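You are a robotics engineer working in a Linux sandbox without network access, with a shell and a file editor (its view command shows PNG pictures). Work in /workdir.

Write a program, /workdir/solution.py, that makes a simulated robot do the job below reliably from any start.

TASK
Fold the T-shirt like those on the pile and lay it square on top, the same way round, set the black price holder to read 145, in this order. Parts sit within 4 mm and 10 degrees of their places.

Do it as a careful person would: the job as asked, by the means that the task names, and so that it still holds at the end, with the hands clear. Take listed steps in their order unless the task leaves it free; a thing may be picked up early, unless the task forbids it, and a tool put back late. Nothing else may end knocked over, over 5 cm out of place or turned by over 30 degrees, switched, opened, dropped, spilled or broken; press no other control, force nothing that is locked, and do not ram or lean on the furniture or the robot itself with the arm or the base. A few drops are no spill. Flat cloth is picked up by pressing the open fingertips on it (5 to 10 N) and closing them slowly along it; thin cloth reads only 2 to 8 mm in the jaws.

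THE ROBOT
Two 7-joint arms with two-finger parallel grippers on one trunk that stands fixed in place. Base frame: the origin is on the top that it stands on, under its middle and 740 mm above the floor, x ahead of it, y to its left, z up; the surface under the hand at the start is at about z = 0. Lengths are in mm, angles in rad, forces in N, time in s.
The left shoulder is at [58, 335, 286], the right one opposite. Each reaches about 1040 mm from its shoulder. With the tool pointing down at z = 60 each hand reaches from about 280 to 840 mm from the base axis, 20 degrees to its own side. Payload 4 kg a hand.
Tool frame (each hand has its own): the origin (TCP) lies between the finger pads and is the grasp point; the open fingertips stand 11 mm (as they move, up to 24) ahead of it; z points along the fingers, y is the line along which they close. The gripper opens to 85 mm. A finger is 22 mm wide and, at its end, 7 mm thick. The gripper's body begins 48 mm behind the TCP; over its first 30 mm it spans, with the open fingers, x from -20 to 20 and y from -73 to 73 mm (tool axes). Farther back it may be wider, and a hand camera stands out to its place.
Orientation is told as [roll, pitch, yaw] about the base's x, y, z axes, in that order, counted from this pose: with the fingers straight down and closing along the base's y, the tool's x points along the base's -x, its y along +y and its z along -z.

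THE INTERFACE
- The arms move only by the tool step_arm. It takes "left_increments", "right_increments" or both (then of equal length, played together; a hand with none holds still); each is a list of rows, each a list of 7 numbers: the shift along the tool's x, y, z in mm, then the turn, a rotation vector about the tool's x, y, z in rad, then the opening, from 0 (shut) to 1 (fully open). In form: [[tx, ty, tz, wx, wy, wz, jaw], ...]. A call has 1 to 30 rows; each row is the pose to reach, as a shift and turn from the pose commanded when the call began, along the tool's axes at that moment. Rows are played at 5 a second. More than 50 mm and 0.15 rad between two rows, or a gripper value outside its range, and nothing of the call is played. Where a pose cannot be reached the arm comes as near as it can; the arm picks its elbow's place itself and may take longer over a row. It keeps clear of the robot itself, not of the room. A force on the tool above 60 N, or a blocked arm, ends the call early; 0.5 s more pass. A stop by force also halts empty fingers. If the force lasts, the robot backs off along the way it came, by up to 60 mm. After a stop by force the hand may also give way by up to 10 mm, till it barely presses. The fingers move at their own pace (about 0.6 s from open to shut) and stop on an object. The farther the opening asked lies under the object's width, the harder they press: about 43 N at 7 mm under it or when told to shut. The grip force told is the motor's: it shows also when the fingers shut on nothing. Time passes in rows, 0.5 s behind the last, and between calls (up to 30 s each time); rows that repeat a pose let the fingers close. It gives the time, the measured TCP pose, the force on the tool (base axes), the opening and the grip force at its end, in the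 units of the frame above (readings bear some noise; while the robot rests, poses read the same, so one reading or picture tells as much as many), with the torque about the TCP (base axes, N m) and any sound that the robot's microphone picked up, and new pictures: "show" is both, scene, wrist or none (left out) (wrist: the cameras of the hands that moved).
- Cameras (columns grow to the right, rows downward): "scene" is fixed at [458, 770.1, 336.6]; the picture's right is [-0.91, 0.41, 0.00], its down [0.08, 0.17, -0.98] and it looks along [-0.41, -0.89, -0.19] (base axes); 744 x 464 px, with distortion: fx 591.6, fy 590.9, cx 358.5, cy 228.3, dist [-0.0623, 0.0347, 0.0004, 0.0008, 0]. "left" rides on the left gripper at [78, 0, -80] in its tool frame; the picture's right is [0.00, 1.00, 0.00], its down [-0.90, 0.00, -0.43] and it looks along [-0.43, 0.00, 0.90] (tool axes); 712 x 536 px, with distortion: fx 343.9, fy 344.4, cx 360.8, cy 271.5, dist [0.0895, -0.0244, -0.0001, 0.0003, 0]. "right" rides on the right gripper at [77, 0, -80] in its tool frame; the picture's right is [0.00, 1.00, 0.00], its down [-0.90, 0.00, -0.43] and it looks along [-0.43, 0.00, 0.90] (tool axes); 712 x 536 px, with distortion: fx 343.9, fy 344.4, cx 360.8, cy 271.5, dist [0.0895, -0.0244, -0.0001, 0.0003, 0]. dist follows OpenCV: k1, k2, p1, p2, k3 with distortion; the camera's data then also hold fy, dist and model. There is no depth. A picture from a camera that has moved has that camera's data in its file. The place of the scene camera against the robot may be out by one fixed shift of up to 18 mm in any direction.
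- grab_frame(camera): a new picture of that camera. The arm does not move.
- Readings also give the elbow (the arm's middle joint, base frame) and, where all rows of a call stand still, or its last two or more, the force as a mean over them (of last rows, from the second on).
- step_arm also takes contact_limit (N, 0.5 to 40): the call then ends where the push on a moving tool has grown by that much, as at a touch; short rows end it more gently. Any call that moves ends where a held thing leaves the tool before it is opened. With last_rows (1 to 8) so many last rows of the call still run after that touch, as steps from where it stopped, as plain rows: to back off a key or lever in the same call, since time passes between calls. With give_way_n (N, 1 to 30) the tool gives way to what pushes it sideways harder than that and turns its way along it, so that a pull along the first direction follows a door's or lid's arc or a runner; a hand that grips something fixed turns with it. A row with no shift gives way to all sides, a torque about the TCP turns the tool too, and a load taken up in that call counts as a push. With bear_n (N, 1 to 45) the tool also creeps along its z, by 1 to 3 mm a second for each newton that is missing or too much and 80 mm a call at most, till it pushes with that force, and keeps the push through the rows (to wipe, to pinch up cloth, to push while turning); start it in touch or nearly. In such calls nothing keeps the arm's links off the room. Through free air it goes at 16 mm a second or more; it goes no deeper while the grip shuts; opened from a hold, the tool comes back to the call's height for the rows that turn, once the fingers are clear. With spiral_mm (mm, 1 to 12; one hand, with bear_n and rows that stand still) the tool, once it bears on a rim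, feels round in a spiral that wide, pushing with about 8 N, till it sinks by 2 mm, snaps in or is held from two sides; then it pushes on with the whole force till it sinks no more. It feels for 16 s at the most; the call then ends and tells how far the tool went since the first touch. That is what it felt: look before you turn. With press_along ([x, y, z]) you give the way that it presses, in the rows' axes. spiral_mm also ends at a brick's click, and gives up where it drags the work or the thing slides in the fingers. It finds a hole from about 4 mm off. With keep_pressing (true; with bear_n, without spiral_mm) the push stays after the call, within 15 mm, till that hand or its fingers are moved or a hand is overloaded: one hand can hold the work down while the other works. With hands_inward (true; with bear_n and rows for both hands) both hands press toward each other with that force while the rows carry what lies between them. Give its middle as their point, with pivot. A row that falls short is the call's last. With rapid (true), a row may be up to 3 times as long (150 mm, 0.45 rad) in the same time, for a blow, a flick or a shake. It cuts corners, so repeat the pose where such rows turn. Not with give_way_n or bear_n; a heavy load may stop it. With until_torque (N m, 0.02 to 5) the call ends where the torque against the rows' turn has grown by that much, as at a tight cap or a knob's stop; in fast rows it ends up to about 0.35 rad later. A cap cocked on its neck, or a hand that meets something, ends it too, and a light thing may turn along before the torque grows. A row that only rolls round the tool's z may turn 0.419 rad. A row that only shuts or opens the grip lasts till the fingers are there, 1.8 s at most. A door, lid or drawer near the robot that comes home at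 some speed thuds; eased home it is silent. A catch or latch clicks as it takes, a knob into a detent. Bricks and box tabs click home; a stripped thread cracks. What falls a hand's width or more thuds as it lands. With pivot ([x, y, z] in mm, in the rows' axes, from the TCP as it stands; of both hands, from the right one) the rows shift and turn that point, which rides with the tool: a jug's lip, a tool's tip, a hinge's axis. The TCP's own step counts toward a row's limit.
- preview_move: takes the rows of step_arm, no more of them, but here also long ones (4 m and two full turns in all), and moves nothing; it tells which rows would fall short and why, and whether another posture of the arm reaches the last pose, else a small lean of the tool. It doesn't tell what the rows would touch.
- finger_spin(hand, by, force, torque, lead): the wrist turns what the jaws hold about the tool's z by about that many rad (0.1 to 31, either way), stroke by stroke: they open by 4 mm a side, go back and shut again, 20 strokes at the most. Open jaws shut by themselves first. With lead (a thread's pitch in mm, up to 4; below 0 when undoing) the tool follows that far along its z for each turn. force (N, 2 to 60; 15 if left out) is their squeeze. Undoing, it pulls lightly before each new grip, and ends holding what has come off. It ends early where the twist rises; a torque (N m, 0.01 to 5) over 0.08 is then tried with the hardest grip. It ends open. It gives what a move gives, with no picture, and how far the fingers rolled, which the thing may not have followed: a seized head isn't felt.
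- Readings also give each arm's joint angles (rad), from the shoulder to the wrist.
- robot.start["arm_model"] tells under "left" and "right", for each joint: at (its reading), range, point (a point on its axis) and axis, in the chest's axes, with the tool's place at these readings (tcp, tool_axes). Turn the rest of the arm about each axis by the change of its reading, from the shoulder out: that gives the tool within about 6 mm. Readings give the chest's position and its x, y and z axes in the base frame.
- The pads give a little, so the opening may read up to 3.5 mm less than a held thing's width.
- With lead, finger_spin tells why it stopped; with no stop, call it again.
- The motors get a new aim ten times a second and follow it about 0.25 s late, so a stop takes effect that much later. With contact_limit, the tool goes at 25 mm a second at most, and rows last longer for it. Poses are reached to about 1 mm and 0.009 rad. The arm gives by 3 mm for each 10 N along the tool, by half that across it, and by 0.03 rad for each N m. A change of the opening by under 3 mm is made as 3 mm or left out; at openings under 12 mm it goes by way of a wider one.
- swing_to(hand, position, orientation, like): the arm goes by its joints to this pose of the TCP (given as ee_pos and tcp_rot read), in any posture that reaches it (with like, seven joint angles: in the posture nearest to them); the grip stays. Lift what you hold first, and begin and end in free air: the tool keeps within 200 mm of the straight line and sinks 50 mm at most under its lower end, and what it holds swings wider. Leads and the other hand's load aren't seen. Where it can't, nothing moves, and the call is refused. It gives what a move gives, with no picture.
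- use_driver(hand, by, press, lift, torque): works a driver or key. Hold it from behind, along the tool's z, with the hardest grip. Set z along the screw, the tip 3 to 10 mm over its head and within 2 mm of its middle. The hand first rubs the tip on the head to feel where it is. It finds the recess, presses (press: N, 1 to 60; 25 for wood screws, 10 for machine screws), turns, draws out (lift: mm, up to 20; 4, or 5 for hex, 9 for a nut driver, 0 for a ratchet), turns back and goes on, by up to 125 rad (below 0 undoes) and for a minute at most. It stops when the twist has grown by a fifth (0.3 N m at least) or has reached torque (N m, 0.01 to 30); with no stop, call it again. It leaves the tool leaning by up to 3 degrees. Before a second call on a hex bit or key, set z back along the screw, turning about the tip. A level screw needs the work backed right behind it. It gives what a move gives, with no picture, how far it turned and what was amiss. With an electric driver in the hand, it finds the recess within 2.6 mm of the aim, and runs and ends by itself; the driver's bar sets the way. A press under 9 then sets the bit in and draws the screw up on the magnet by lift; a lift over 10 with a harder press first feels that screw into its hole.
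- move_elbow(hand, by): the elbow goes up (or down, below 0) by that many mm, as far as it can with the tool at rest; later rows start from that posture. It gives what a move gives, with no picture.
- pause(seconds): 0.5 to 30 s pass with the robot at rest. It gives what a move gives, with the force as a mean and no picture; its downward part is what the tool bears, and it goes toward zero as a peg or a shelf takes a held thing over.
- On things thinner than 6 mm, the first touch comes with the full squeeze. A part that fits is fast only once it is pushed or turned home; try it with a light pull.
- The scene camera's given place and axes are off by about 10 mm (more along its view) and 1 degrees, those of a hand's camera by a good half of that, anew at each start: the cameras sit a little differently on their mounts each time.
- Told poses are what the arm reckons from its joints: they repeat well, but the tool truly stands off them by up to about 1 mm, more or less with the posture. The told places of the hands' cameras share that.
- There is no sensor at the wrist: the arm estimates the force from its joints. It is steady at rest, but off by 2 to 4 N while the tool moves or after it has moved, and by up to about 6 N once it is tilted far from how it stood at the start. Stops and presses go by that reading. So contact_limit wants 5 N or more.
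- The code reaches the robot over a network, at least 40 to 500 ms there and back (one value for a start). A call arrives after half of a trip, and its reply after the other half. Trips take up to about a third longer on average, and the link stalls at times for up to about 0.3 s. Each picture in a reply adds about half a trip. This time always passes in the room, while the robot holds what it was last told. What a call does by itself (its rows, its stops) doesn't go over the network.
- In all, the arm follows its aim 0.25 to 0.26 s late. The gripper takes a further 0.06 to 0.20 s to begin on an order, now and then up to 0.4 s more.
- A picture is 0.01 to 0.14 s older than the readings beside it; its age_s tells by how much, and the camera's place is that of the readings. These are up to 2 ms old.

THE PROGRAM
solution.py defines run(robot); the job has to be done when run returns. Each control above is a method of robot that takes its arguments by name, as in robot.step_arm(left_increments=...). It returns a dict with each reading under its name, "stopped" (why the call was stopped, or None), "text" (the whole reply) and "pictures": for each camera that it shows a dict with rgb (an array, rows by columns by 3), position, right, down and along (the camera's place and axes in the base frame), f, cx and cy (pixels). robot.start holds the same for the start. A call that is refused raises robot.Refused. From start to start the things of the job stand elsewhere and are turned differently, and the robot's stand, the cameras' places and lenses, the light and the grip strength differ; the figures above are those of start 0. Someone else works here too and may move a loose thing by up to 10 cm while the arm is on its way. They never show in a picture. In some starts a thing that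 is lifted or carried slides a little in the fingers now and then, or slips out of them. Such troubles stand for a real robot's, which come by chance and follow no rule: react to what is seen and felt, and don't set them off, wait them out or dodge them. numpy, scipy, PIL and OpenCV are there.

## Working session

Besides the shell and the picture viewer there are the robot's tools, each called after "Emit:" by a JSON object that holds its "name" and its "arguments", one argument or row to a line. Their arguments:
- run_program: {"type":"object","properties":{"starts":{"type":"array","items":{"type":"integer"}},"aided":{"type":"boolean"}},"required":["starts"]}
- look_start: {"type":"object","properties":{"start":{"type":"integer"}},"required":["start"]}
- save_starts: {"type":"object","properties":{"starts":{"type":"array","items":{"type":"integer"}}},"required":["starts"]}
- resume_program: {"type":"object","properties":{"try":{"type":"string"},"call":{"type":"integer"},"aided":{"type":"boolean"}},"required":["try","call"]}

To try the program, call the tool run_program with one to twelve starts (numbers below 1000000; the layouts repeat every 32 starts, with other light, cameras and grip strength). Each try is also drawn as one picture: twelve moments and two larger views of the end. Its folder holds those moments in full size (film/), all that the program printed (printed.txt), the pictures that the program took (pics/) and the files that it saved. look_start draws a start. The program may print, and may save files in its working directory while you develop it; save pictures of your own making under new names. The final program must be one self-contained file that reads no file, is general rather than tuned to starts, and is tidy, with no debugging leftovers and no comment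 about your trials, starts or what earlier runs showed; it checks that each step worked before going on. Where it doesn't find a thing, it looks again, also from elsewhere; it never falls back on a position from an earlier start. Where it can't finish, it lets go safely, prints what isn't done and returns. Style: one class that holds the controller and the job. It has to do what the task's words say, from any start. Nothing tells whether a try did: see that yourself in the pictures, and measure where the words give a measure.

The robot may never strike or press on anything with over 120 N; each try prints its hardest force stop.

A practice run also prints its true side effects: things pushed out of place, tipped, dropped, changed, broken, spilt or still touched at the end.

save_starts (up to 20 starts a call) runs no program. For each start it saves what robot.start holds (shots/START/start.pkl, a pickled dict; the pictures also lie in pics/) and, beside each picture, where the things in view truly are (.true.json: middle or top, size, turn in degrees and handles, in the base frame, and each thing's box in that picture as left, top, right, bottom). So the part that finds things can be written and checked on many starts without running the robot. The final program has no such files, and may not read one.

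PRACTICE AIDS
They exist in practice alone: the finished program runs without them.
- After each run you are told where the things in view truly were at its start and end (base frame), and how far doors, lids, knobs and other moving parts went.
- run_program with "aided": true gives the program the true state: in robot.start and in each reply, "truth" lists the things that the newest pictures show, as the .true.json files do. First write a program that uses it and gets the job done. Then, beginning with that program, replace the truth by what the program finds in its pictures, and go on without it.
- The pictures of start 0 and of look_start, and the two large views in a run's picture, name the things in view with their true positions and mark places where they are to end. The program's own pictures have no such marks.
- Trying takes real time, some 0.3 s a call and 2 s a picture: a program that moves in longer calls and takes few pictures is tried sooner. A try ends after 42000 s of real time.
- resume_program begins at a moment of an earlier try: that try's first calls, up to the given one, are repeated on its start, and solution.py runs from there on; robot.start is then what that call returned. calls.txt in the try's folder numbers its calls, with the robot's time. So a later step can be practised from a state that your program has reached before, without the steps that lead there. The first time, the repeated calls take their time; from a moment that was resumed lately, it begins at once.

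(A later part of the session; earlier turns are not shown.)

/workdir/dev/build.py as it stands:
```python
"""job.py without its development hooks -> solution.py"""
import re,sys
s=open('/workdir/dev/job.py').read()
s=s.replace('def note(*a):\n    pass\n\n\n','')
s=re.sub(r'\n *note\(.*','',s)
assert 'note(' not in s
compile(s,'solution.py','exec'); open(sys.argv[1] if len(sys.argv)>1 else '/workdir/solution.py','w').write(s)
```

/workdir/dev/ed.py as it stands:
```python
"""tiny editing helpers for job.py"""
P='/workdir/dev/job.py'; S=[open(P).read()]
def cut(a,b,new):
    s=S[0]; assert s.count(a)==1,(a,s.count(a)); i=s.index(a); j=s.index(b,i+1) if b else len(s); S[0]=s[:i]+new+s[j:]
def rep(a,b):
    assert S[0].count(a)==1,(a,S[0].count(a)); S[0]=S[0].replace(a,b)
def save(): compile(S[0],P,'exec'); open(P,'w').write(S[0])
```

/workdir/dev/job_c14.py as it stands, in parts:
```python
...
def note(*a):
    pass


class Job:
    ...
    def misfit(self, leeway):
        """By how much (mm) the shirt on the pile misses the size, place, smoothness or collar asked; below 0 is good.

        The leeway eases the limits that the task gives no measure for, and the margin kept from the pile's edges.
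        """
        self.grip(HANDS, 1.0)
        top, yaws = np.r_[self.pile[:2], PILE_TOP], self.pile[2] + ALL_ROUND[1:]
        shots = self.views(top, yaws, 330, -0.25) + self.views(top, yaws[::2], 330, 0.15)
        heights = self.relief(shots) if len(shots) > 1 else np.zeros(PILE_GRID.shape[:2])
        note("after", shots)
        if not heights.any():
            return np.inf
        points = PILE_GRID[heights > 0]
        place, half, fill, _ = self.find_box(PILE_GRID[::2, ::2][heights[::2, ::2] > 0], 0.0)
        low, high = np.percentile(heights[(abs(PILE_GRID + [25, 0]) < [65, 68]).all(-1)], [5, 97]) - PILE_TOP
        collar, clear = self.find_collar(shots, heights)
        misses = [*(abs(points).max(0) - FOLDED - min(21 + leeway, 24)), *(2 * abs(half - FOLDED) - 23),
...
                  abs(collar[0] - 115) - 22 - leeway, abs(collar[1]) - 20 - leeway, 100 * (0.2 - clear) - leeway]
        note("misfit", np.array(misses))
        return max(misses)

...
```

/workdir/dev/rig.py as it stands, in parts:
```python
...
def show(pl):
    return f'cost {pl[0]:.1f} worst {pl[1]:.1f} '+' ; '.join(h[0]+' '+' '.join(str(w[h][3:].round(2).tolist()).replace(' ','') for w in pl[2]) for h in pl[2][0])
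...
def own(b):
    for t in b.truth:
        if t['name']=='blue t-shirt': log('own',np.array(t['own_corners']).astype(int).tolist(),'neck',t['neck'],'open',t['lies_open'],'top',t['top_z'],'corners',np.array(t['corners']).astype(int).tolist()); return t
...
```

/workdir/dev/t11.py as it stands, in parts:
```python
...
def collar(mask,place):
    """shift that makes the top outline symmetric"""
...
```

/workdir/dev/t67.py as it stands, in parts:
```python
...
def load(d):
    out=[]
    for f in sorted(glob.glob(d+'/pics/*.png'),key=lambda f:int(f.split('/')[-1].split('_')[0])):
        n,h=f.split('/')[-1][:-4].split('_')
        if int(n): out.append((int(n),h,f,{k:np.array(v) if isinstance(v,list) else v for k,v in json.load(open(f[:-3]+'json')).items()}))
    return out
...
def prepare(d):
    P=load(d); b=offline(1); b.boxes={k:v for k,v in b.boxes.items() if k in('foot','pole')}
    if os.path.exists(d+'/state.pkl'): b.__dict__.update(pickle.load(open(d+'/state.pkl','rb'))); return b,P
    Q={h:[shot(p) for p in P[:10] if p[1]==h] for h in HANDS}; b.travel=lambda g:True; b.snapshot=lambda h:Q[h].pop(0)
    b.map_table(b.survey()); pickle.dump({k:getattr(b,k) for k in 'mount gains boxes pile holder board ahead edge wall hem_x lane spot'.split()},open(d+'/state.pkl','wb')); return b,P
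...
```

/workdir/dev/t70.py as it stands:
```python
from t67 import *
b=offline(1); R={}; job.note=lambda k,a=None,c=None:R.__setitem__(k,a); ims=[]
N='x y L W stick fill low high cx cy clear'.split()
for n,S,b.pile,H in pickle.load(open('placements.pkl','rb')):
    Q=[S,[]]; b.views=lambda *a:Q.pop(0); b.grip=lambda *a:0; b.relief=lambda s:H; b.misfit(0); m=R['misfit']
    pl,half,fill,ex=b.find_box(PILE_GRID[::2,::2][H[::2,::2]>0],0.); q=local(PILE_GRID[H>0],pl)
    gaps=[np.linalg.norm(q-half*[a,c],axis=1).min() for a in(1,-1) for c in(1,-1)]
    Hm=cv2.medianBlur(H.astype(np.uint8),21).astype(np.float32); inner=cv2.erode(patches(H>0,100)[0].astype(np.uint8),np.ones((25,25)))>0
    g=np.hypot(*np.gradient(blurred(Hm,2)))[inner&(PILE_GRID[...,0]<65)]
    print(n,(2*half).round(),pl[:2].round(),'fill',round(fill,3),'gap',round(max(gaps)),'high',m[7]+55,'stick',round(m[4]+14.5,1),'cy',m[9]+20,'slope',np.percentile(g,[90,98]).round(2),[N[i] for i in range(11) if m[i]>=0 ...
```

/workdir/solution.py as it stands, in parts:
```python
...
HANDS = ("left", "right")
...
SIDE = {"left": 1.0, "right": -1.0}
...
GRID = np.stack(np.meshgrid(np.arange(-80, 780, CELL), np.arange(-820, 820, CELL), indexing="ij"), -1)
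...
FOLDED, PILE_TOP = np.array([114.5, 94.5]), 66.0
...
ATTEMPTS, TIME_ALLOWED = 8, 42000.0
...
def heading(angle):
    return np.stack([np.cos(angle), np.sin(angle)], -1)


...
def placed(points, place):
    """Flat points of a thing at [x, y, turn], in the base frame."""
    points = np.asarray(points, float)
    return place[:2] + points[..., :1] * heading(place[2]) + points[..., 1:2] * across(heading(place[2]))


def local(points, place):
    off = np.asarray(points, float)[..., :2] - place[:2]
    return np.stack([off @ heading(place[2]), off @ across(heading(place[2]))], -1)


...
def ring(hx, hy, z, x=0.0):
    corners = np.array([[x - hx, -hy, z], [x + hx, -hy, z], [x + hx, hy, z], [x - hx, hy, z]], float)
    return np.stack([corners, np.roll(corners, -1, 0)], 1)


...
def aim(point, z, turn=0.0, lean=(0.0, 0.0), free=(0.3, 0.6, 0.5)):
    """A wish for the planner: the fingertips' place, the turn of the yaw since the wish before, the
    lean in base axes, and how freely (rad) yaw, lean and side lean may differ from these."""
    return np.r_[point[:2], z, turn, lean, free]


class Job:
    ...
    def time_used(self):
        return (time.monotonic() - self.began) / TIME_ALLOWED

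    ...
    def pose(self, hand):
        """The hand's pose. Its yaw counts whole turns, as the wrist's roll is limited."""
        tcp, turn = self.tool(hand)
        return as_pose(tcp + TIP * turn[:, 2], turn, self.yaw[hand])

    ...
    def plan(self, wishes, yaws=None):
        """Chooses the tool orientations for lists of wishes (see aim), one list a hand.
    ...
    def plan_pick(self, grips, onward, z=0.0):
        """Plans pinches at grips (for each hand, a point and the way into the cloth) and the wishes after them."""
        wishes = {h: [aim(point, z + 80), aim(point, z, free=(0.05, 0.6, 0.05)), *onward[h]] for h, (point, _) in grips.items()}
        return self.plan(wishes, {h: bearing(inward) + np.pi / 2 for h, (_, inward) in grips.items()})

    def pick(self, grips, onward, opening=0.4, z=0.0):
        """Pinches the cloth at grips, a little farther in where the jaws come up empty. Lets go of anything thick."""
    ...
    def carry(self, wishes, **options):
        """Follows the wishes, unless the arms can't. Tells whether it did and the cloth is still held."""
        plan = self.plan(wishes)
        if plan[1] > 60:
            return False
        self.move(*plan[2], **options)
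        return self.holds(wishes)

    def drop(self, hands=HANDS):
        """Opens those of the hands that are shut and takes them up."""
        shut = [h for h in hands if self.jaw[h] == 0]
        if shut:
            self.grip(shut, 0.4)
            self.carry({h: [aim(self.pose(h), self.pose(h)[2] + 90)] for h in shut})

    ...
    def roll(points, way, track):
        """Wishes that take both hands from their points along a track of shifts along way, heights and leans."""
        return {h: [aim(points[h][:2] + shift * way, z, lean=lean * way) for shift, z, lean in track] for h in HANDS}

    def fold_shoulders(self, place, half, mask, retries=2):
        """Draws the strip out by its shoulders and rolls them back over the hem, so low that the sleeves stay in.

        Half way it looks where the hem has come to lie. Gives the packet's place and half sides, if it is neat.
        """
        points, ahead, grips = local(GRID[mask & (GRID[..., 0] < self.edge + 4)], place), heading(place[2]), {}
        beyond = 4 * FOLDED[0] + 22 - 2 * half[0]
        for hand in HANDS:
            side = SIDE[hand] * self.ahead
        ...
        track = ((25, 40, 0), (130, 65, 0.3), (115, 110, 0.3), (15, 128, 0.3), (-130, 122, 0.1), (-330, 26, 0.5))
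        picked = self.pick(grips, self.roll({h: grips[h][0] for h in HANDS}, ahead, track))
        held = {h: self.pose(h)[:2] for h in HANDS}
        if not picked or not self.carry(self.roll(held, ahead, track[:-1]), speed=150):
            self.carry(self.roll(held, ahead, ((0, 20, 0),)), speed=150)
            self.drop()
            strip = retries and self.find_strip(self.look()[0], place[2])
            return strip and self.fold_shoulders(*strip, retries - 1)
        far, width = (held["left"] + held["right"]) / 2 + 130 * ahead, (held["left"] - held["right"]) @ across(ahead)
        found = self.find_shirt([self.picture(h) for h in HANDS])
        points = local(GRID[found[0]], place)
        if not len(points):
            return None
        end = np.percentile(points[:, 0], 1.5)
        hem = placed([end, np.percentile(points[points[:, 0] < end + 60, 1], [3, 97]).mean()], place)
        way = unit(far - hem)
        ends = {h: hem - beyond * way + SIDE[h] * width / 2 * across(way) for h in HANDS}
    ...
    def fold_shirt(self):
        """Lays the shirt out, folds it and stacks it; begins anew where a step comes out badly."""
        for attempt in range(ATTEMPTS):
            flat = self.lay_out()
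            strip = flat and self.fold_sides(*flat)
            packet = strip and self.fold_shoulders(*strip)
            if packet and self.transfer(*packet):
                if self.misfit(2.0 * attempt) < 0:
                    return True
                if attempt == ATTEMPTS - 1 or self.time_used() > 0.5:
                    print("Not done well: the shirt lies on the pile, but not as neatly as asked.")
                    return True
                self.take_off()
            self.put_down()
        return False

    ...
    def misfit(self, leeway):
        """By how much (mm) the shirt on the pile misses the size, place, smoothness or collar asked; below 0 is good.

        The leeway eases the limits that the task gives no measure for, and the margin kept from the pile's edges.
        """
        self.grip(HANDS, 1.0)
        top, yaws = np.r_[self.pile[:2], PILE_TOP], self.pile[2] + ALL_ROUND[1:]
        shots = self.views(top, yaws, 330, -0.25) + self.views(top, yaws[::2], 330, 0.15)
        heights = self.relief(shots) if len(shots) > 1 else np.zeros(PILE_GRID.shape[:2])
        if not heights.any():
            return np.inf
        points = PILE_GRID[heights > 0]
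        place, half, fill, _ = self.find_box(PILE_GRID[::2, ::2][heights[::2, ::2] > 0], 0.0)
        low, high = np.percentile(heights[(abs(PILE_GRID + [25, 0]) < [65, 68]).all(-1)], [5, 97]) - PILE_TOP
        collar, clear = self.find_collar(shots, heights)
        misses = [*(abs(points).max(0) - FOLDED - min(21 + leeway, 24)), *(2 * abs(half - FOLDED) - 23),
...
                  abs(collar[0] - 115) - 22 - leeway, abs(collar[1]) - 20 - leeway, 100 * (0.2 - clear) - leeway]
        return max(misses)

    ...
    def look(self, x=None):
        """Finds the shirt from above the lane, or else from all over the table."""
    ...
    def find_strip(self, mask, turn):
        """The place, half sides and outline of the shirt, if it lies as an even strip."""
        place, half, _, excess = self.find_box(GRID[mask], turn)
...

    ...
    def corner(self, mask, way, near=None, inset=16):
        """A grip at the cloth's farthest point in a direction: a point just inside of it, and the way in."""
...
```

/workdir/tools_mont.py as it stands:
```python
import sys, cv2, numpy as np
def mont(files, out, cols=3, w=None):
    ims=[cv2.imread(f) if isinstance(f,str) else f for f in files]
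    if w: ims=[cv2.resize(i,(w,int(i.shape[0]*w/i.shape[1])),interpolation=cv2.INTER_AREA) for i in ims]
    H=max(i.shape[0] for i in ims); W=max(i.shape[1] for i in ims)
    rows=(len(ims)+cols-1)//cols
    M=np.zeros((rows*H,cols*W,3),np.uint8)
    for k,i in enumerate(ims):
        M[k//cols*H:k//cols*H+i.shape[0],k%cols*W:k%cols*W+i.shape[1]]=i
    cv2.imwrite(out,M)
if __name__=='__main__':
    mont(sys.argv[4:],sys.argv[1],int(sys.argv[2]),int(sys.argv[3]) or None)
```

```bash
cd /workdir/dev; cp ../solution.py solution_056.py; python3 - <<'E'
from ed import *
cut('''    def fold_shoulders(self, place, half, mask, retries=2):''','''        far, width = (held["left"]''','''    def end_grips(self, mask, place, end):
        """Grips at both corners of an end of the strip: 1 for its shoulders, -1 for its hem."""
        points, grips = local(GRID[mask & (GRID[..., 0] < self.edge + 4)], place) * [end, 1], {}
        for hand in HANDS:
            side = SIDE[hand] * self.ahead
            y = side * (np.percentile(side * points[points[:, 0] > points[:, 0].max() - 60, 1], 98) - 15)
            x = points[abs(points[:, 1] - y) < 8, 0].max(initial=0) - 18
            grips[hand] = placed([end * x, y], place), -end * heading(place[2])
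        return grips

    def draw_back(self, place, mask):
        """Draws the strip by its hem to where it lay before. Gives the strip, if it is even again."""
        wishes = {h: [aim(point - 8 * inward, 14)] for h, (point, inward) in self.end_grips(mask, place, -1).items()}
        if self.pick(self.end_grips(self.look()[0], place, -1), wishes):
            self.carry(wishes, speed=70)
        self.drop()
        return self.find_strip(self.look()[0], place[2])

    def fold_shoulders(self, place, half, mask, retries=2):
        """Draws the strip out by its shoulders and rolls them back over the hem, so low that the sleeves stay in.

        Half way it looks where the hem has come to lie. Gives the packet's place and half sides, if it is neat.
        """
        grips, ahead, beyond = self.end_grips(mask, place, 1), heading(place[2]), 4 * FOLDED[0] + 22 - 2 * half[0]
        note("grips", None, grips.values())
        track = ((25, 40, 0), (130, 65, 0.3), (115, 110, 0.3), (15, 128, 0.3), (-130, 122, 0.1), (-330, 26, 0.5))
        picked = self.pick(grips, self.roll({h: grips[h][0] for h in HANDS}, ahead, track))
        held = {h: self.pose(h)[:2] for h in HANDS}
        drawn = picked and self.carry(self.roll(held, ahead, track[:2]), speed=70)
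        if not drawn or not self.carry(self.roll(held, ahead, track[2:-1]), speed=150):
            self.carry(self.roll(held, ahead, ((0, 20, 0),)), speed=150)
            self.drop()
            strip = retries and self.draw_back(place, mask)
            return strip and self.fold_shoulders(*strip, retries - 1)
''')
rep("half[0] > 178 and","half[0] > 195 and")
rep('''                if self.misfit(2.0 * attempt) < 0:
                    return True
                if attempt == ATTEMPTS - 1 or self.time_used() > 0.5:
''','''                spent = min(max(attempt / (ATTEMPTS - 1), self.time_used() / 0.55), 1)
                if self.misfit(8 * spent ** 2) < 0:
                    return True
                if spent == 1:
''')
cut('''        misses = [*(abs(points).max(0)''','''        note("misfit"''','''        own = local(points, place)
        blunt = max(np.linalg.norm(own - corner[:2], axis=1).min() for corner in ring(*half, 0)[:, 0])
        measured = [*(abs(points).max(0) - FOLDED - min(21 + leeway, 24)), *(2 * abs(half - FOLDED) - 23),
                    abs(own[:, 1]).max() - half[1] - 14.5, 100 * (0.92 - fill), 8 - low]
        judged = [high - 51, abs(collar[0] - 115) - 22, abs(collar[1]) - 20, 100 * (0.2 - clear),
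                  abs(local(collar, place)[1]) - 17, blunt - 19]
        misses = [*measured, *np.subtract(judged, leeway)]
''')
save()
E
sed -i "s/cx cy clear'/cx cy clear own blunt'/; s/^    print(n,.*/    print(n,'cy',m[9]+20,'own',round(m[11]+17),'blunt',round(m[12]+19,1),[N[i] for i in range(13) if m[i]>=0],end=' | ')/" t70.py; python3 t70.py; echo; cat > t73.py <<'E'
from t67 import *
job.note=lambda *a:None
for s,a,c in((422,367,379),(422,559,572),(422,743,755),(417,124,137),(437,153,153),(426,210,210),(429,128,128),(424,178,178)):
    d=f'/workdir/runs/056_start{s}'; b,P=prepare(d); M=dict(pickle.load(open(d+'/masks.pkl','rb'))); place,half,m=b.find_strip(M[a],np.arccos(b.ahead))
    W={h:[aim(p-8*i,14)] for h,(p,i) in b.end_grips(m,place,-1).items()}; G=b.end_grips(M[c],place,-1)
    print(s,[(G[h][0].round().tolist(),W[h][0][:2].round().tolist()) for h in HANDS],show(b.plan_pick(G,W))[:170])
    if s in(437,426):
        ahead=heading(place[2]); G=b.end_grips(m,place,1); held={h:G[h][0] for h in HANDS}
        track=((25,40,0),(130,65,.3),(115,110,.3),(15,128,.3),(-130,122,.1),(-330,26,.5)); at=b.plan_pick(G,b.roll(held,ahead,track))[2][1]; b.pose=lambda h:at[h]
        print('  whole',show(b.plan(b.roll(held,ahead,track[:-1])))); p=b.plan(b.roll(held,ahead,track[:2])); print('  a',show(p)); at=p[2][-1]; print('  b',show(b.plan(b.roll(held,ahead,track[2:-1]))))
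E
python3 t73.py
```

```text
417.0 cy 12.0 own 6 blunt 14.1 [] | 418.0 cy 29.0 own 24 blunt 28.0 ['low', 'high', 'cy', 'own', 'blunt'] | 418.1 cy 2.0 own 4 blunt 15.5 [] | 420.0 cy 1.0 own 0 blunt 15.5 [] | 420.1 cy 12.0 own 15 blunt 17.2 ['stick'] | 420.2 cy 24.0 own 17 blunt 14.0 ['cy'] | 420.3 cy 9.0 own 9 blunt 10.7 [] | 422.0 cy 20.0 own 4 blunt 15.3 ['y', 'cy'] | 422.1 cy 1.0 own 6 blunt 18.1 ['x', 'y', 'cx', 'clear'] | 422.2 cy 18.0 own 8 blunt 17.8 ['x', 'cx', 'clear'] | 422.3 cy 6.0 own 9 blunt 15.0 [] | 423.0 cy 26.0 own 26 blunt 18.8 ['cy', 'own'] | 423.1 cy 3.0 own 5 blunt 13.1 [] | 424.0 cy 3.0 own 1 blunt 14.7 [] | 426.0 cy 7.0 own 1 blunt 16.0 [] | 427.0 cy 15.0 own 9 blunt 20.6 ['blunt'] | 429.0 cy 12.0 own 8 blunt 22.5 ['high', 'blunt'] | 431.0 cy 36.0 own 23 blunt 19.8 ['cy', 'own', 'blunt'] | 431.1 cy 26.0 own 19 blunt 15.1 ['cy', 'own'] | 432.0 cy 5.0 own 3 blunt 11.8 [] | 437.0 cy 6.0 own 4 blunt 14.1 ['high'] | 437.1 cy 7.0 own 11 blunt 17.8 [] | 384.1 cy 25.0 own 23 blunt 11.6 ['cy', 'own'] | 384.2 cy 30.0 own 23 blunt 28.1 ['x', 'cy', 'own', 'blunt'] | 387.1 cy 1.0 own 7 blunt 15.0 [] | 389.1 cy 1.0 own 0 blunt 15.6 ['high'] | 393.1 cy 11.0 own 13 blunt 13.8 [] | 401.1 cy 16.0 own 15 blunt 14.5 [] | 403.1 cy 11.0 own 9 blunt 15.6 [] | 412.1 cy 0.0 own 1 blunt 16.6 [] | 414.1 cy 21.0 own 19 blunt 15.7 ['cy', 'own'] | 415.1 cy 7.0 own 9 blunt 14.7 [] | 
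422 [([216.0, -153.0], [150.0, -176.0]), ([198.0, -283.0], [134.0, -302.0])] cost 10.7 worst 1.7 l [1.62,-0.38,-0.01] [1.62,-0.76,-0.0] [1.65,-0.51,-0.01] ; r [1.17,-0.18,0.28] [1.16,-0.41,0.04] [0.9,-0.56,0.6]
422 [([216.0, -166.0], [154.0, -189.0]), ([216.0, -289.0], [160.0, -308.0])] cost 10.5 worst 0.6 l [1.51,-0.02,0.05] [1.51,-0.25,-0.0] [1.49,-0.03,0.11] ; r [-1.76,0.13,-0.26] [-1.77,0.33,-0.14] [-1.77,0.24,-0.44]
422 [([256.0, -157.0], [152.0, -193.0]), ([250.0, -285.0], [154.0, -310.0])] cost 5.1 worst 0.5 l [1.6,-0.05,0.05] [1.61,-0.25,-0.0] [1.58,-0.1,0.12] ; r [-1.61,0.07,-0.13] [-1.62,0.27,-0.09] [-1.62,0.17,-0.49]
417 [([314.0, -155.0], [146.0, -173.0]), ([318.0, -280.0], [154.0, -288.0])] cost 1.8 worst 0.1 l [1.62,-0.01,0.0] [1.62,-0.11,-0.01] [1.57,-0.01,0.16] ; r [-1.63,0.01,-0.01] [-1.63,0.12,-0.02] [-1.61,0.11,-0.49]
437 [([684.0, -145.0], [692.0, -145.0]), ([690.0, -273.0], [698.0, -273.0])] cost 8.5 worst 0.5 l [1.97,-0.22,-0.16] [1.98,-0.56,-0.02] [1.98,-0.31,-0.21] ; r [-2.03,-0.28,0.18] [-2.04,-0.64,0.01] [-2.09,-0.36,0.21]
  whole cost 0.3 worst 0.0 l [1.58,0.0,0.04] [1.58,-0.01,0.26] [1.58,-0.0,0.29] [1.58,0.0,0.28] [1.58,0.0,0.13] ; r [-1.6,0.01,-0.07] [-1.61,0.05,-0.37] [-1.61,0.04,-0.37] [-1.61,0.01,-0.29] [-1.61,0.0,-0.13]
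  a cost 0.2 worst 0.2 l [1.58,0.0,0.03] [1.58,-0.0,0.25] ; r [-1.61,0.02,-0.08] [-1.61,0.05,-0.38]
  b cost 0.1 worst 0.0 l [1.58,0.0,0.29] [1.58,0.0,0.27] [1.58,0.0,0.13] ; r [-1.61,0.01,-0.29] [-1.61,0.01,-0.27] [-1.61,0.0,-0.13]
426 [([150.0, -153.0], [142.0, -154.0]), ([160.0, -268.0], [152.0, -268.0])] cost 12.3 worst 0.5 l [1.78,-0.36,0.09] [1.77,-0.74,0.06] [1.85,-0.31,0.22] ; r [0.97,-0.32,0.31] [0.95,-0.45,0.05] [0.94,-0.37,0.34]
  whole cost 0.6 worst 0.0 l [-1.58,0.06,0.04] [-1.6,0.12,0.27] [-1.6,0.13,0.3] [-1.59,0.07,0.26] [-1.59,0.1,0.13] ; r [-1.48,-0.17,0.06] [-1.48,-0.08,0.26] [-1.47,-0.07,0.28] [-1.47,-0.13,0.28] [-1.47,-0.12,0.15]
  a cost 0.3 worst 0.1 l [-1.58,0.06,0.04] [-1.6,0.12,0.26] ; r [-1.48,-0.17,0.06] [-1.48,-0.09,0.25]
  b cost 0.3 worst 0.1 l [-1.6,0.12,0.32] [-1.6,0.07,0.27] [-1.6,0.1,0.13] ; r [-1.47,-0.08,0.3] [-1.47,-0.13,0.28] [-1.47,-0.11,0.15]
429 [([170.0, -159.0], [162.0, -159.0]), ([160.0, -270.0], [152.0, -269.0])] cost 12.3 worst 0.6 l [1.79,-0.38,0.11] [1.79,-0.75,0.03] [1.87,-0.3,0.2] ; r [0.84,-0.35,0.28] [0.82,-0.45,0.04] [0.68,-0.44,0.18]
424 [([160.0, -205.0], [152.0, -205.0]), ([164.0, -329.0], [156.0, -329.0])] cost 19.0 worst 1.1 l [-1.92,0.41,0.02] [-1.93,0.64,-0.01] [-1.92,0.39,0.01] ; r [0.65,-0.38,0.4] [0.62,-0.51,0.08] [0.62,-0.41,0.45]
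```

```bash
cd /workdir && ls dev | head -100 | tr '\n' ' ' && echo && cmp solution.py dev/solution_056.py && echo same && diff dev/job_c14.py dev/job.py
```

```text
__pycache__ bot.py build.py cal.py colours.pkl dry.py e1.py e2.py e3.py e4.py e5.py ed.py exp.py exp031.py exp_drop.py exp_whole.py faces.pkl fallen_index.pkl fallen_surveys.pkl hem_rows.pkl holders.pkl job.py job_c10.py job_c11.py job_c12.py job_c13.py job_c14.py job_c5.py job_c6.py job_c7.py job_c8.py job_c9.py job_m1.py job_m7.py kin.py log.txt map0.pkl map1.pkl map10.pkl map11.pkl map12.pkl map13.pkl map14.pkl map15.pkl map16.pkl map17.pkl map19.pkl map2.pkl map21.pkl map24.pkl map3.pkl map4.pkl map5.pkl map6.pkl map7.pkl map8.pkl map9.pkl mkmaps.py placements.pkl plotlay.py rig.py scoop_cases.pkl see.py seg.py solution_056.py strips.py stub.py t1.py t10.py t11.py t12.py t13.py t14.py t15.py t16.py t17.py t18.py t19.py t2.py t20.py t21.py t22.py t23.py t24.py t25.py t26.py t27.py t28.py t29.py t3.py t30.py t31.py t32.py t33.py t34.py t35.py t36.py t37.py t38.py t39.py 
same
671a672,689
>     def end_grips(self, mask, place, end):
>         """Grips at both corners of an end of the strip: 1 for its shoulders, -1 for its hem."""
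>         points, grips = local(GRID[mask & (GRID[..., 0] < self.edge + 4)], place) * [end, 1], {}
>         for hand in HANDS:
>             side = SIDE[hand] * self.ahead
>             y = side * (np.percentile(side * points[points[:, 0] > points[:, 0].max() - 60, 1], 98) - 15)
>             x = points[abs(points[:, 1] - y) < 8, 0].max(initial=0) - 18
>             grips[hand] = placed([end * x, y], place), -end * heading(place[2])
>         return grips
> 
>     def draw_back(self, place, mask):
>         """Draws the strip by its hem to where it lay before. Gives the strip, if it is even again."""
>         wishes = {h: [aim(point - 8 * inward, 14)] for h, (point, inward) in self.end_grips(mask, place, -1).items()}
>         if self.pick(self.end_grips(self.look()[0], place, -1), wishes):
>             self.carry(wishes, speed=70)
>         self.drop()
>         return self.find_strip(self.look()[0], place[2])
> 
677,682c695
<         points, ahead, grips = local(GRID[mask & (GRID[..., 0] < self.edge + 4)], place), heading(place[2]), {}
<         beyond = 4 * FOLDED[0] + 22 - 2 * half[0]
<         for hand in HANDS:
<             side = SIDE[hand] * self.ahead
<             y = side * (np.percentile(side * points[points[:, 0] > points[:, 0].max() - 60, 1], 98) - 15)
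<             grips[hand] = placed([points[abs(points[:, 1] - y) < 8, 0].max() - 18, y], place), -ahead
---
>         grips, ahead, beyond = self.end_grips(mask, place, 1), heading(place[2]), 4 * FOLDED[0] + 22 - 2 * half[0]
687c700,701
<         if not picked or not self.carry(self.roll(held, ahead, track[:-1]), speed=150):
---
>         drawn = picked and self.carry(self.roll(held, ahead, track[:2]), speed=70)
>         if not drawn or not self.carry(self.roll(held, ahead, track[2:-1]), speed=150):
690c704
<             strip = retries and self.find_strip(self.look()[0], place[2])
---
>             strip = retries and self.draw_back(place, mask)
790c804,805
<                 if self.misfit(2.0 * attempt) < 0:
---
>                 spent = min(max(attempt / (ATTEMPTS - 1), self.time_used() / 0.55), 1)
>                 if self.misfit(8 * spent ** 2) < 0:
792c807
<                 if attempt == ATTEMPTS - 1 or self.time_used() > 0.5:
---
>                 if spent == 1:
1062,1064c1077,1083
<         misses = [*(abs(points).max(0) - FOLDED - min(21 + leeway, 24)), *(2 * abs(half - FOLDED) - 23),
<                   abs(local(points, place)[:, 1]).max() - half[1] - 14.5, 100 * (0.92 - fill), 8 - low, high - 55 - leeway,
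<                   abs(collar[0] - 115) - 22 - leeway, abs(collar[1]) - 20 - leeway, 100 * (0.2 - clear) - leeway]
---
>         own = local(points, place)
>         blunt = max(np.linalg.norm(own - corner[:2], axis=1).min() for corner in ring(*half, 0)[:, 0])
>         measured = [*(abs(points).max(0) - FOLDED - min(21 + leeway, 24)), *(2 * abs(half - FOLDED) - 23),
>                     abs(own[:, 1]).max() - half[1] - 14.5, 100 * (0.92 - fill), 8 - low]
>         judged = [high - 51, abs(collar[0] - 115) - 22, abs(collar[1]) - 20, 100 * (0.2 - clear),
>                   abs(local(collar, place)[1]) - 17, blunt - 19]
>         misses = [*measured, *np.subtract(judged, leeway)]
1177c1196
<         return (place, half, mask) if half[0] > 178 and 73 < half[1] < 102 and excess < 24 else None
---
>         return (place, half, mask) if half[0] > 195 and 73 < half[1] < 102 and excess < 24 else None
```

```bash
cd /workdir && cp dev/job.py dev/job_c15.py && python3 dev/build.py && awk 'length>130' solution.py | wc -l && wc -l solution.py && python3 -m pyflakes solution.py 2>&1 | head; grep -n "note(" solution.py | head; sed -n 1,330p solution.py
```

```text
0
1592 solution.py
python3.13: No module named pyflakes
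"""Folds a T-shirt onto its pile, then sets a price holder to 145."""
import itertools
import time

import cv2
import numpy as np
from scipy.spatial.transform import Rotation

HANDS = ("left", "right")
OTHER = {"left": "right", "right": "left"}
SIDE = {"left": 1.0, "right": -1.0}
UP = np.array([0.0, 0.0, 1.0])
ALL_ROUND, HALF_TURNS = np.arange(4) * np.pi / 2, np.arange(-2, 3) * np.pi

# The arm, in mm. The hand is a set of balls: place from the shut fingertips in tool axes, and radius.
TIP = 24.0
UPPER_ARM, FOREARM, WRIST = 420.8, 314.4, 309.5
HAND_BALLS = np.array([[0, 0, -275, 46], [0, 0, -215, 46], [0, 0, -160, 46], [0, 0, -115, 40], [78, 28, -115, 24],
                       [78, -28, -115, 24], [0, 44, -88, 24], [0, -44, -88, 24], [0, 28, -48, 17], [0, -28, -48, 17],
                       [0, 20, -14, 12], [0, -20, -14, 12]], float)
RADII = np.r_[np.full(9, 50.0), HAND_BALLS[:, 3]]
CAMERA, SIGHT = np.array([78.0, 0.0, -104.0]), np.array([-0.28, 0.0, 0.96])
SURVEY = {"left": [[380, 200, 380, -1.57, 0, 0], [350, 130, 300, -0.6, -0.1, 0.3], [430, 100, 340, 0, 0, 0],
                   [400, 100, 300, 0.8, 0.35, 0], [350, 120, 380, 1.57, 0, -0.1]],
          "right": [[330, -330, 400, -1.57, 0, 0.15], [330, -400, 300, -0.6, -0.1, -0.3], [430, -480, 340, 0, 0, 0],
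                    [400, -420, 300, 0.8, 0.35, 0], [380, -400, 380, 1.57, 0, 0]]}
# The table's red, green and blue against its green, by which the cameras' colours are evened out.
WOOD = np.array([1.2, 1.0, 0.69])
CELL = 2.0
GRID = np.stack(np.meshgrid(np.arange(-80, 780, CELL), np.arange(-820, 820, CELL), indexing="ij"), -1)

# Half of the flat shirt's outline, from the middle of its hem; half the sides of a folded one, and the pile's top.
HALF_SHIRT = np.array([[0, 153], [250, 153], [260, 190], [340, 235], [385, 135], [408, 65], [392, 0]], float)
SHIRT = np.r_[HALF_SHIRT, HALF_SHIRT[-2::-1] * [1, -1]]
NECKLINE = (0, 24, 50, 100), (402, 405, 413, 388)
FOLDED, PILE_TOP = np.array([114.5, 94.5]), 66.0
# The least shares of the sleeves, shoulders, collar and body that have to lie in place before folding.
FLAT = np.array([0.05, 0.05, 0.5, 0.5, 0.9, 0.94])
# The side creases' distance from the middle, and how far from the cross fold the packet is held.
CREASE, CLAMP = 86.0, 68.0
# How often the folding is begun at most, and the real time (s) that the whole job may take.
ATTEMPTS, TIME_ALLOWED = 8, 42000.0
PILE_GRID = np.stack(np.meshgrid(np.arange(-160, 160.0), np.arange(-150, 150.0), indexing="ij"), -1)

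PRICE = "145"
# The digits' strokes, in half millimetres from the upper left of a tile's front.
STROKES = {"1": [(25, 14), (33, 8), (33, 54)],
           "4": [(37, 54), (37, 8), (29, 8), (19, 44), (41, 44)],
           "5": [(39, 8), (22, 8), (22, 27), (30, 23), (39, 26), (39, 48), (35, 54), (25, 54), (21, 43)]}
PITCH, SLOT_DEPTH, BOARD_TOP, TILE_HEIGHT, TILE_GRIP = 48.0, 16.0, 6.0, 58.0, 26.0
SOUNDINGS = [(along, aside) for aside in (0, 2.2, -2.2) for along in (0, 2.5, -2.5, 5, -5)] + [(7.5, 0), (-7.5, 0)]


def unit(v):
    v = np.asarray(v, float)
    return v / np.maximum(np.linalg.norm(v, axis=-1, keepdims=True), 1e-9)


def bearing(v):
    return np.arctan2(v[..., 1], v[..., 0])


def heading(angle):
    return np.stack([np.cos(angle), np.sin(angle)], -1)


def across(v):
    return np.stack([-v[..., 1], v[..., 0]], -1)


def wrap(angle):
    return (angle + np.pi) % (2 * np.pi) - np.pi


def axes(pose):
    """Tool axes (as columns) of poses [x, y, z, yaw, lean, side lean].

    x, y, z is the point between the shut fingertips and yaw the side on which the camera
    stands. The fingers point down, leaning toward the camera's side and to the left of it.
    """
    pose = np.asarray(pose, float)
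    flat = pose.reshape(-1, pose.shape[-1])
    zero = np.zeros(len(flat))
    turn = Rotation.from_rotvec(np.c_[zero, zero, flat[:, 3]]) * Rotation.from_rotvec(np.c_[flat[:, 5], -flat[:, 4], zero])
    return (turn.as_matrix() * [1, -1, -1]).reshape(pose.shape[:-1] + (3, 3))


def as_pose(tip, turn, about):
    """The pose with these tool axes whose yaw lies nearest to about."""
    z = turn[:, 2]
    lean = unit(z[:2]) * np.arccos(np.clip(-z[2], -1, 1))
    yaw = about + wrap(bearing(Rotation.from_rotvec([-lean[1], lean[0], 0]).apply(turn[:, 0])) - about)
    return np.r_[tip, yaw, lean @ heading(yaw), lean @ heading(yaw + np.pi / 2)]


def frames(places):
    """Axes (as columns) of things at places [x, y, z, yaw, pitch, roll]."""
    return Rotation.from_euler("ZYX", np.array(places)[..., 3:6]).as_matrix()


def raised(flat, z):
    return np.concatenate([flat, np.broadcast_to(z, flat.shape[:-1])[..., None]], -1)


def placed(points, place):
    """Flat points of a thing at [x, y, turn], in the base frame."""
    points = np.asarray(points, float)
    return place[:2] + points[..., :1] * heading(place[2]) + points[..., 1:2] * across(heading(place[2]))


def local(points, place):
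    off = np.asarray(points, float)[..., :2] - place[:2]
    return np.stack([off @ heading(place[2]), off @ across(heading(place[2]))], -1)


def is_blue(rgb):
    r, g, b = np.moveaxis(rgb.astype(np.float32), -1, 0)
    return (b > 1.25 * r + 4) & (g > 1.15 * r + 2) & (b < 1.75 * g + 4) & (g < 1.3 * b)


def patches(mask, least):
    """The mask's patches of at least so many square mm, filled, the largest first."""
    opened = cv2.morphologyEx(mask.astype(np.uint8), cv2.MORPH_OPEN, np.ones((3, 3)))
    outlines = cv2.findContours(opened, cv2.RETR_EXTERNAL, cv2.CHAIN_APPROX_NONE)[0]
    outlines = sorted((o for o in outlines if cv2.contourArea(o) * CELL ** 2 > least), key=cv2.contourArea, reverse=True)
    return [cv2.drawContours(np.zeros(mask.shape, np.uint8), [o], 0, 1, -1) > 0 for o in outlines]


def blue_patches(rgb, least):
    """1 on the blue cloth in a picture or map, its print included, else 0."""
    blue = cv2.morphologyEx(is_blue(rgb).astype(np.uint8), cv2.MORPH_CLOSE, np.ones((7, 7)))
    return sum(patches(blue, least), np.zeros(blue.shape, np.float32))


def blurred(image, sigma):
    return cv2.GaussianBlur(image.astype(np.float32), (0, 0), sigma)


def median_of(maps, unseen):
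    """The median of maps that hold nan where they show nothing."""
    stack = np.sort(maps, 0)
    count = np.isfinite(stack).sum(0, keepdims=True)
    middle = np.take_along_axis(stack, np.maximum(count - 1, 0) // 2, 0) + np.take_along_axis(stack, count // 2, 0)
    return np.where(count, middle / 2, unseen)[0]


def ring(hx, hy, z, x=0.0):
    corners = np.array([[x - hx, -hy, z], [x + hx, -hy, z], [x + hx, hy, z], [x - hx, hy, z]], float)
    return np.stack([corners, np.roll(corners, -1, 0)], 1)


def upright(hx, depth):
    """The edges of a tile that stands on an edge: those of its top, counted twice, and its corners down to a depth."""
    return np.concatenate([ring(hx, 3, 0), ring(hx, 3, 0), np.stack([ring(hx, 3, 0)[:, 0], ring(hx, 3, -depth)[:, 0]], 1)])


# Edges of the holder and of a tile, from the middle of their tops. A digit reads along x and faces -y.
HOLDER = np.concatenate([ring(78, 25, -23), ring(78, 25, -23), ring(75, 16, -18), ring(72, 10.5, 0)]
                        + [ring(19.6, 4.2, 0, x) for x in (-PITCH, 0, PITCH)])
TILE = upright(18, 38)


def joined(*wishes):
    return {hand: [wish for part in wishes for wish in part[hand]] for hand in wishes[0]}


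def aim(point, z, turn=0.0, lean=(0.0, 0.0), free=(0.3, 0.6, 0.5)):
    """A wish for the planner: the fingertips' place, the turn of the yaw since the wish before, the
    lean in base axes, and how freely (rad) yaw, lean and side lean may differ from these."""
    return np.r_[point[:2], z, turn, lean, free]


class Job:
    def __init__(self, robot):
        self.robot = robot
        self.now, self.began = robot.start, time.monotonic()
        chest = np.array(robot.start["chest position"], float)
        model = robot.start["arm_model"]
        self.shoulder = {h: chest + [*model[h]["point"][0][:2], model[h]["point"][1][2]] for h in HANDS}
        self.jaw = {h: 1.0 for h in HANDS}
        self.yaw = {h: bearing(self.tool(h)[0] - self.shoulder[h]) - SIDE[h] * self.now[h + "_joint angles"][6] for h in HANDS}
        self.mount, self.gains = {}, {}
        self.boxes = {"foot": (chest[0] - 40, chest[1], 0.0, 95, 65, 130), "pole": (chest[0] - 100, chest[1], 0.0, 110, 30, 700)}
        self.edge = self.wall = 2000.0

    def time_used(self):
        return (time.monotonic() - self.began) / TIME_ALLOWED

    # ------------------------------------------------------------------ moving

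    def call(self, control, **arguments):
        reply = getattr(self.robot, control)(**arguments)
        if "left_ee_pos" in reply:
            self.now = reply
        return reply

    def tool(self, hand):
        turn = Rotation.from_euler("xyz", self.now[hand + "_tcp_rot"]).as_matrix() * [-1, 1, -1]
        return np.array(self.now[hand + "_ee_pos"], float), turn

    def pose(self, hand):
        """The hand's pose. Its yaw counts whole turns, as the wrist's roll is limited."""
        tcp, turn = self.tool(hand)
        return as_pose(tcp + TIP * turn[:, 2], turn, self.yaw[hand])

    def gap(self, hand):
        return self.now[hand + "_finger_gap"]

    def rows(self, hand, track):
        tcp, turn = self.tool(hand)
        goal = axes(track)
        shift = (track[:, :3] - TIP * goal[:, :, 2] - tcp) @ turn
        return np.c_[shift, Rotation.from_matrix(turn.T @ goal).as_rotvec(), track[:, 6]].tolist()

    def move(self, *ways, speed=210.0, **options):
        """Moves through ways, each a dict from hand to pose, with the opening as a seventh number."""
        hands = [h for h in HANDS if any(h in way for way in ways)]
        at = {h: np.r_[self.pose(h), self.jaw[h]] for h in hands}
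        track = {h: [] for h in hands}
        for way in ways:
            goal = {h: np.r_[way.get(h, ()), at[h][len(way.get(h, ())):]] for h in hands}
            count = 1
            for h in hands:
                change = goal[h] - at[h]
                turn = abs(change[3]) + np.linalg.norm(change[4:6])
                count = max(count, int(np.ceil(5 * max(np.linalg.norm(change[:3]) / speed, turn / 0.62))))
            for h in hands:
                track[h].extend(np.linspace(at[h], goal[h], count + 1)[1:])
            at = goal
        for first in range(0, len(track[hands[0]]), 30):
            part = {h: np.array(track[h][first:first + 30]) for h in hands}
            reply = self.call("step_arm", **{h + "_increments": self.rows(h, part[h]) for h in hands}, **options)
            self.jaw.update({h: part[h][-1, 6] for h in hands})
            self.yaw.update({h: (part[h][:, 3].min() + part[h][:, 3].max()) / 2 for h in hands})
            if reply["stopped"] or "out of reach" in reply["text"]:
                return False
        return True

    def grip(self, hands, opening, **options):
        return self.move({h: np.r_[self.pose(h), opening] for h in hands}, **options)

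    # ------------------------------------------------------------------ planning

    def posture(self, hand, poses):
        """Elbow, wrist and tool axes with the elbow up, and how far the arm is stretched, bent and rolled."""
        turn = axes(poses)
        shoulder = self.shoulder[hand]
        wrist = poses[..., :3] - (WRIST + TIP) * turn[..., 2]
        span = np.linalg.norm(wrist - shoulder, axis=-1, keepdims=True)
        along = (wrist - shoulder) / span
        part = np.minimum((span ** 2 + UPPER_ARM ** 2 - FOREARM ** 2) / (2 * span), UPPER_ARM - 1)
        elbow = shoulder + along * part + unit(UP - along * along[..., 2:]) * np.sqrt(UPPER_ARM ** 2 - part ** 2)
        forearm = np.einsum("...i,...ij->...j", unit(wrist - elbow), turn)
        about = poses[..., 3] - bearing(wrist - shoulder)
        roll = about + wrap(bearing(forearm) - about)
        return elbow, wrist, turn, span[..., 0], np.arccos(np.clip(forearm[..., 2], -1, 1)), roll

    def strain(self, poses):
        """By how much (mm) both arms' poses leave their reach or come too near to anything; zero is good."""
        found, balls = [], {}
        boxes = np.array(list(self.boxes.values()), float)
        for hand in HANDS:
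            elbow, wrist, turn, span, bend, roll = self.posture(hand, poses[hand])
            shoulder, elbow, wrist = self.shoulder[hand], elbow[..., None, :], wrist[..., None, :]
            tool = poses[hand][..., None, :3] + np.einsum("...ij,kj->...ki", turn, HAND_BALLS[:, :3])
            balls[hand] = np.concatenate([shoulder + (elbow - shoulder) * np.linspace(0, 1, 5)[:, None],
                                          elbow + (wrist - elbow) * np.linspace(0.25, 1, 4)[:, None], tool], -2)
            outward = wrist[..., 0, :2] - shoulder[:2]
            angles = bend - 1.93, 0.25 - bend, abs(roll) - 2.7, abs(poses[hand][..., 3] - bearing(outward)) - 3.1
            found.append(200 * np.stack(angles, -1))
            found.append(np.stack([262 - span, span - 712, 150 - np.linalg.norm(outward, axis=-1)], -1))
            found.append((HAND_BALLS[:, 3] + 6 - tool[..., 2])[..., :-2])
            found.append((balls[hand][..., 0] + RADII + 18 - self.wall)[..., 8:])
            for column in self.shoulder.values():
                off = tool - column
                off[..., 2] = np.maximum(off[..., 2], 0)
                found.append(HAND_BALLS[:, 3] + 74 - np.linalg.norm(off, axis=-1))
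            off = tool[..., None, :2] - boxes[:, :2]
            out = np.stack([abs((off * heading(boxes[:, 2])).sum(-1)) - boxes[:, 3],
                            abs((off * across(heading(boxes[:, 2]))).sum(-1)) - boxes[:, 4], tool[..., 2:] - boxes[:, 5]], -1)
            distance = np.linalg.norm(np.maximum(out, 0), axis=-1) + np.minimum(out.max(-1), 0)
            found.append(HAND_BALLS[:, 3] + 8 - distance.min(-1))
        apart = np.linalg.norm(balls["left"][..., None, :] - balls["right"][..., None, :, :], axis=-1) - RADII - RADII[:, None]
        found.append(25 - apart.min(-1))
        return np.maximum(np.concatenate(found, -1), 0)

    def strain_of(self, hand, poses, other=None):
        """The worst strain in each of one hand's poses, with the other hand at a pose or else where it is."""
        other = self.pose(OTHER[hand]) if other is None else other
        return self.strain({hand: poses, OTHER[hand]: np.broadcast_to(other, poses.shape)}).max(-1)

    def lean_to_reach(self, hand, points):
        """The least lean, straight from or to the shoulder, that brings each point within the arm's reach."""
        off, tilt = points[:, :3] - self.shoulder[hand], np.linspace(-1.3, 1.3, 27)[:, None]
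        out = np.linalg.norm(off[:, :2], axis=1) - (WRIST + TIP) * np.sin(tilt)
        span = np.hypot(out, off[:, 2] + (WRIST + TIP) * np.cos(tilt))
        return unit(off[:, :2]) * tilt[(20 * abs(tilt) + np.max([0 * out, 265 - span, span - 710, 150 - out], 0)).argmin(0)]

    def plan(self, wishes, yaws=None):
        """Chooses the tool orientations for lists of wishes (see aim), one list a hand.

        A hand in yaws starts afresh at its first wish, with that yaw or the opposite one; any other goes on
        from where it is. Returns the cost, the worst strain and the ways.
        """
        yaws = yaws or {}
        hands = list(wishes)
        wish = np.array([wishes[h] for h in hands], float)
        here = {h: self.pose(h) for h in HANDS}
        starts = []
        for hand, first in zip(hands, wish[:, 0]):
            ahead = bearing(first[:3] - self.shoulder[hand])
            options = [here[hand][3]]
            if hand in yaws:
                options = ahead + wrap(2 * (yaws[hand] - ahead)) / 2 + np.array([-np.pi, 0, np.pi])
                options = options[np.argsort(abs(options + wish[hands.index(hand), :, 3].sum() / 2 - ahead))[:2]]
            starts.append(options)

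        def poses_of(x, start):
            change = x.reshape(len(x), len(hands), -1, 3) * wish[..., 6:]
            yaw = np.array(start)[:, None] + np.cumsum(wish[..., 3] + change[..., 0], -1)
            lean = np.stack([(wish[..., 4:6] * heading(yaw)).sum(-1), (wish[..., 4:6] * across(heading(yaw))).sum(-1)], -1)
            place = np.broadcast_to(wish[..., :3], yaw.shape + (3,))
            return np.concatenate([place, yaw[..., None], lean + change[..., 1:]], -1)

        def residuals(x, start):
            ways = poses_of(x, start)
            poses = {}
            for hand in HANDS:
                way = ways[:, hands.index(hand)] if hand in hands else np.broadcast_to(here[hand], ways[:, 0].shape)
                before = way[:, :1] if hand in yaws else np.broadcast_to(here[hand], way[:, :1].shape)
```

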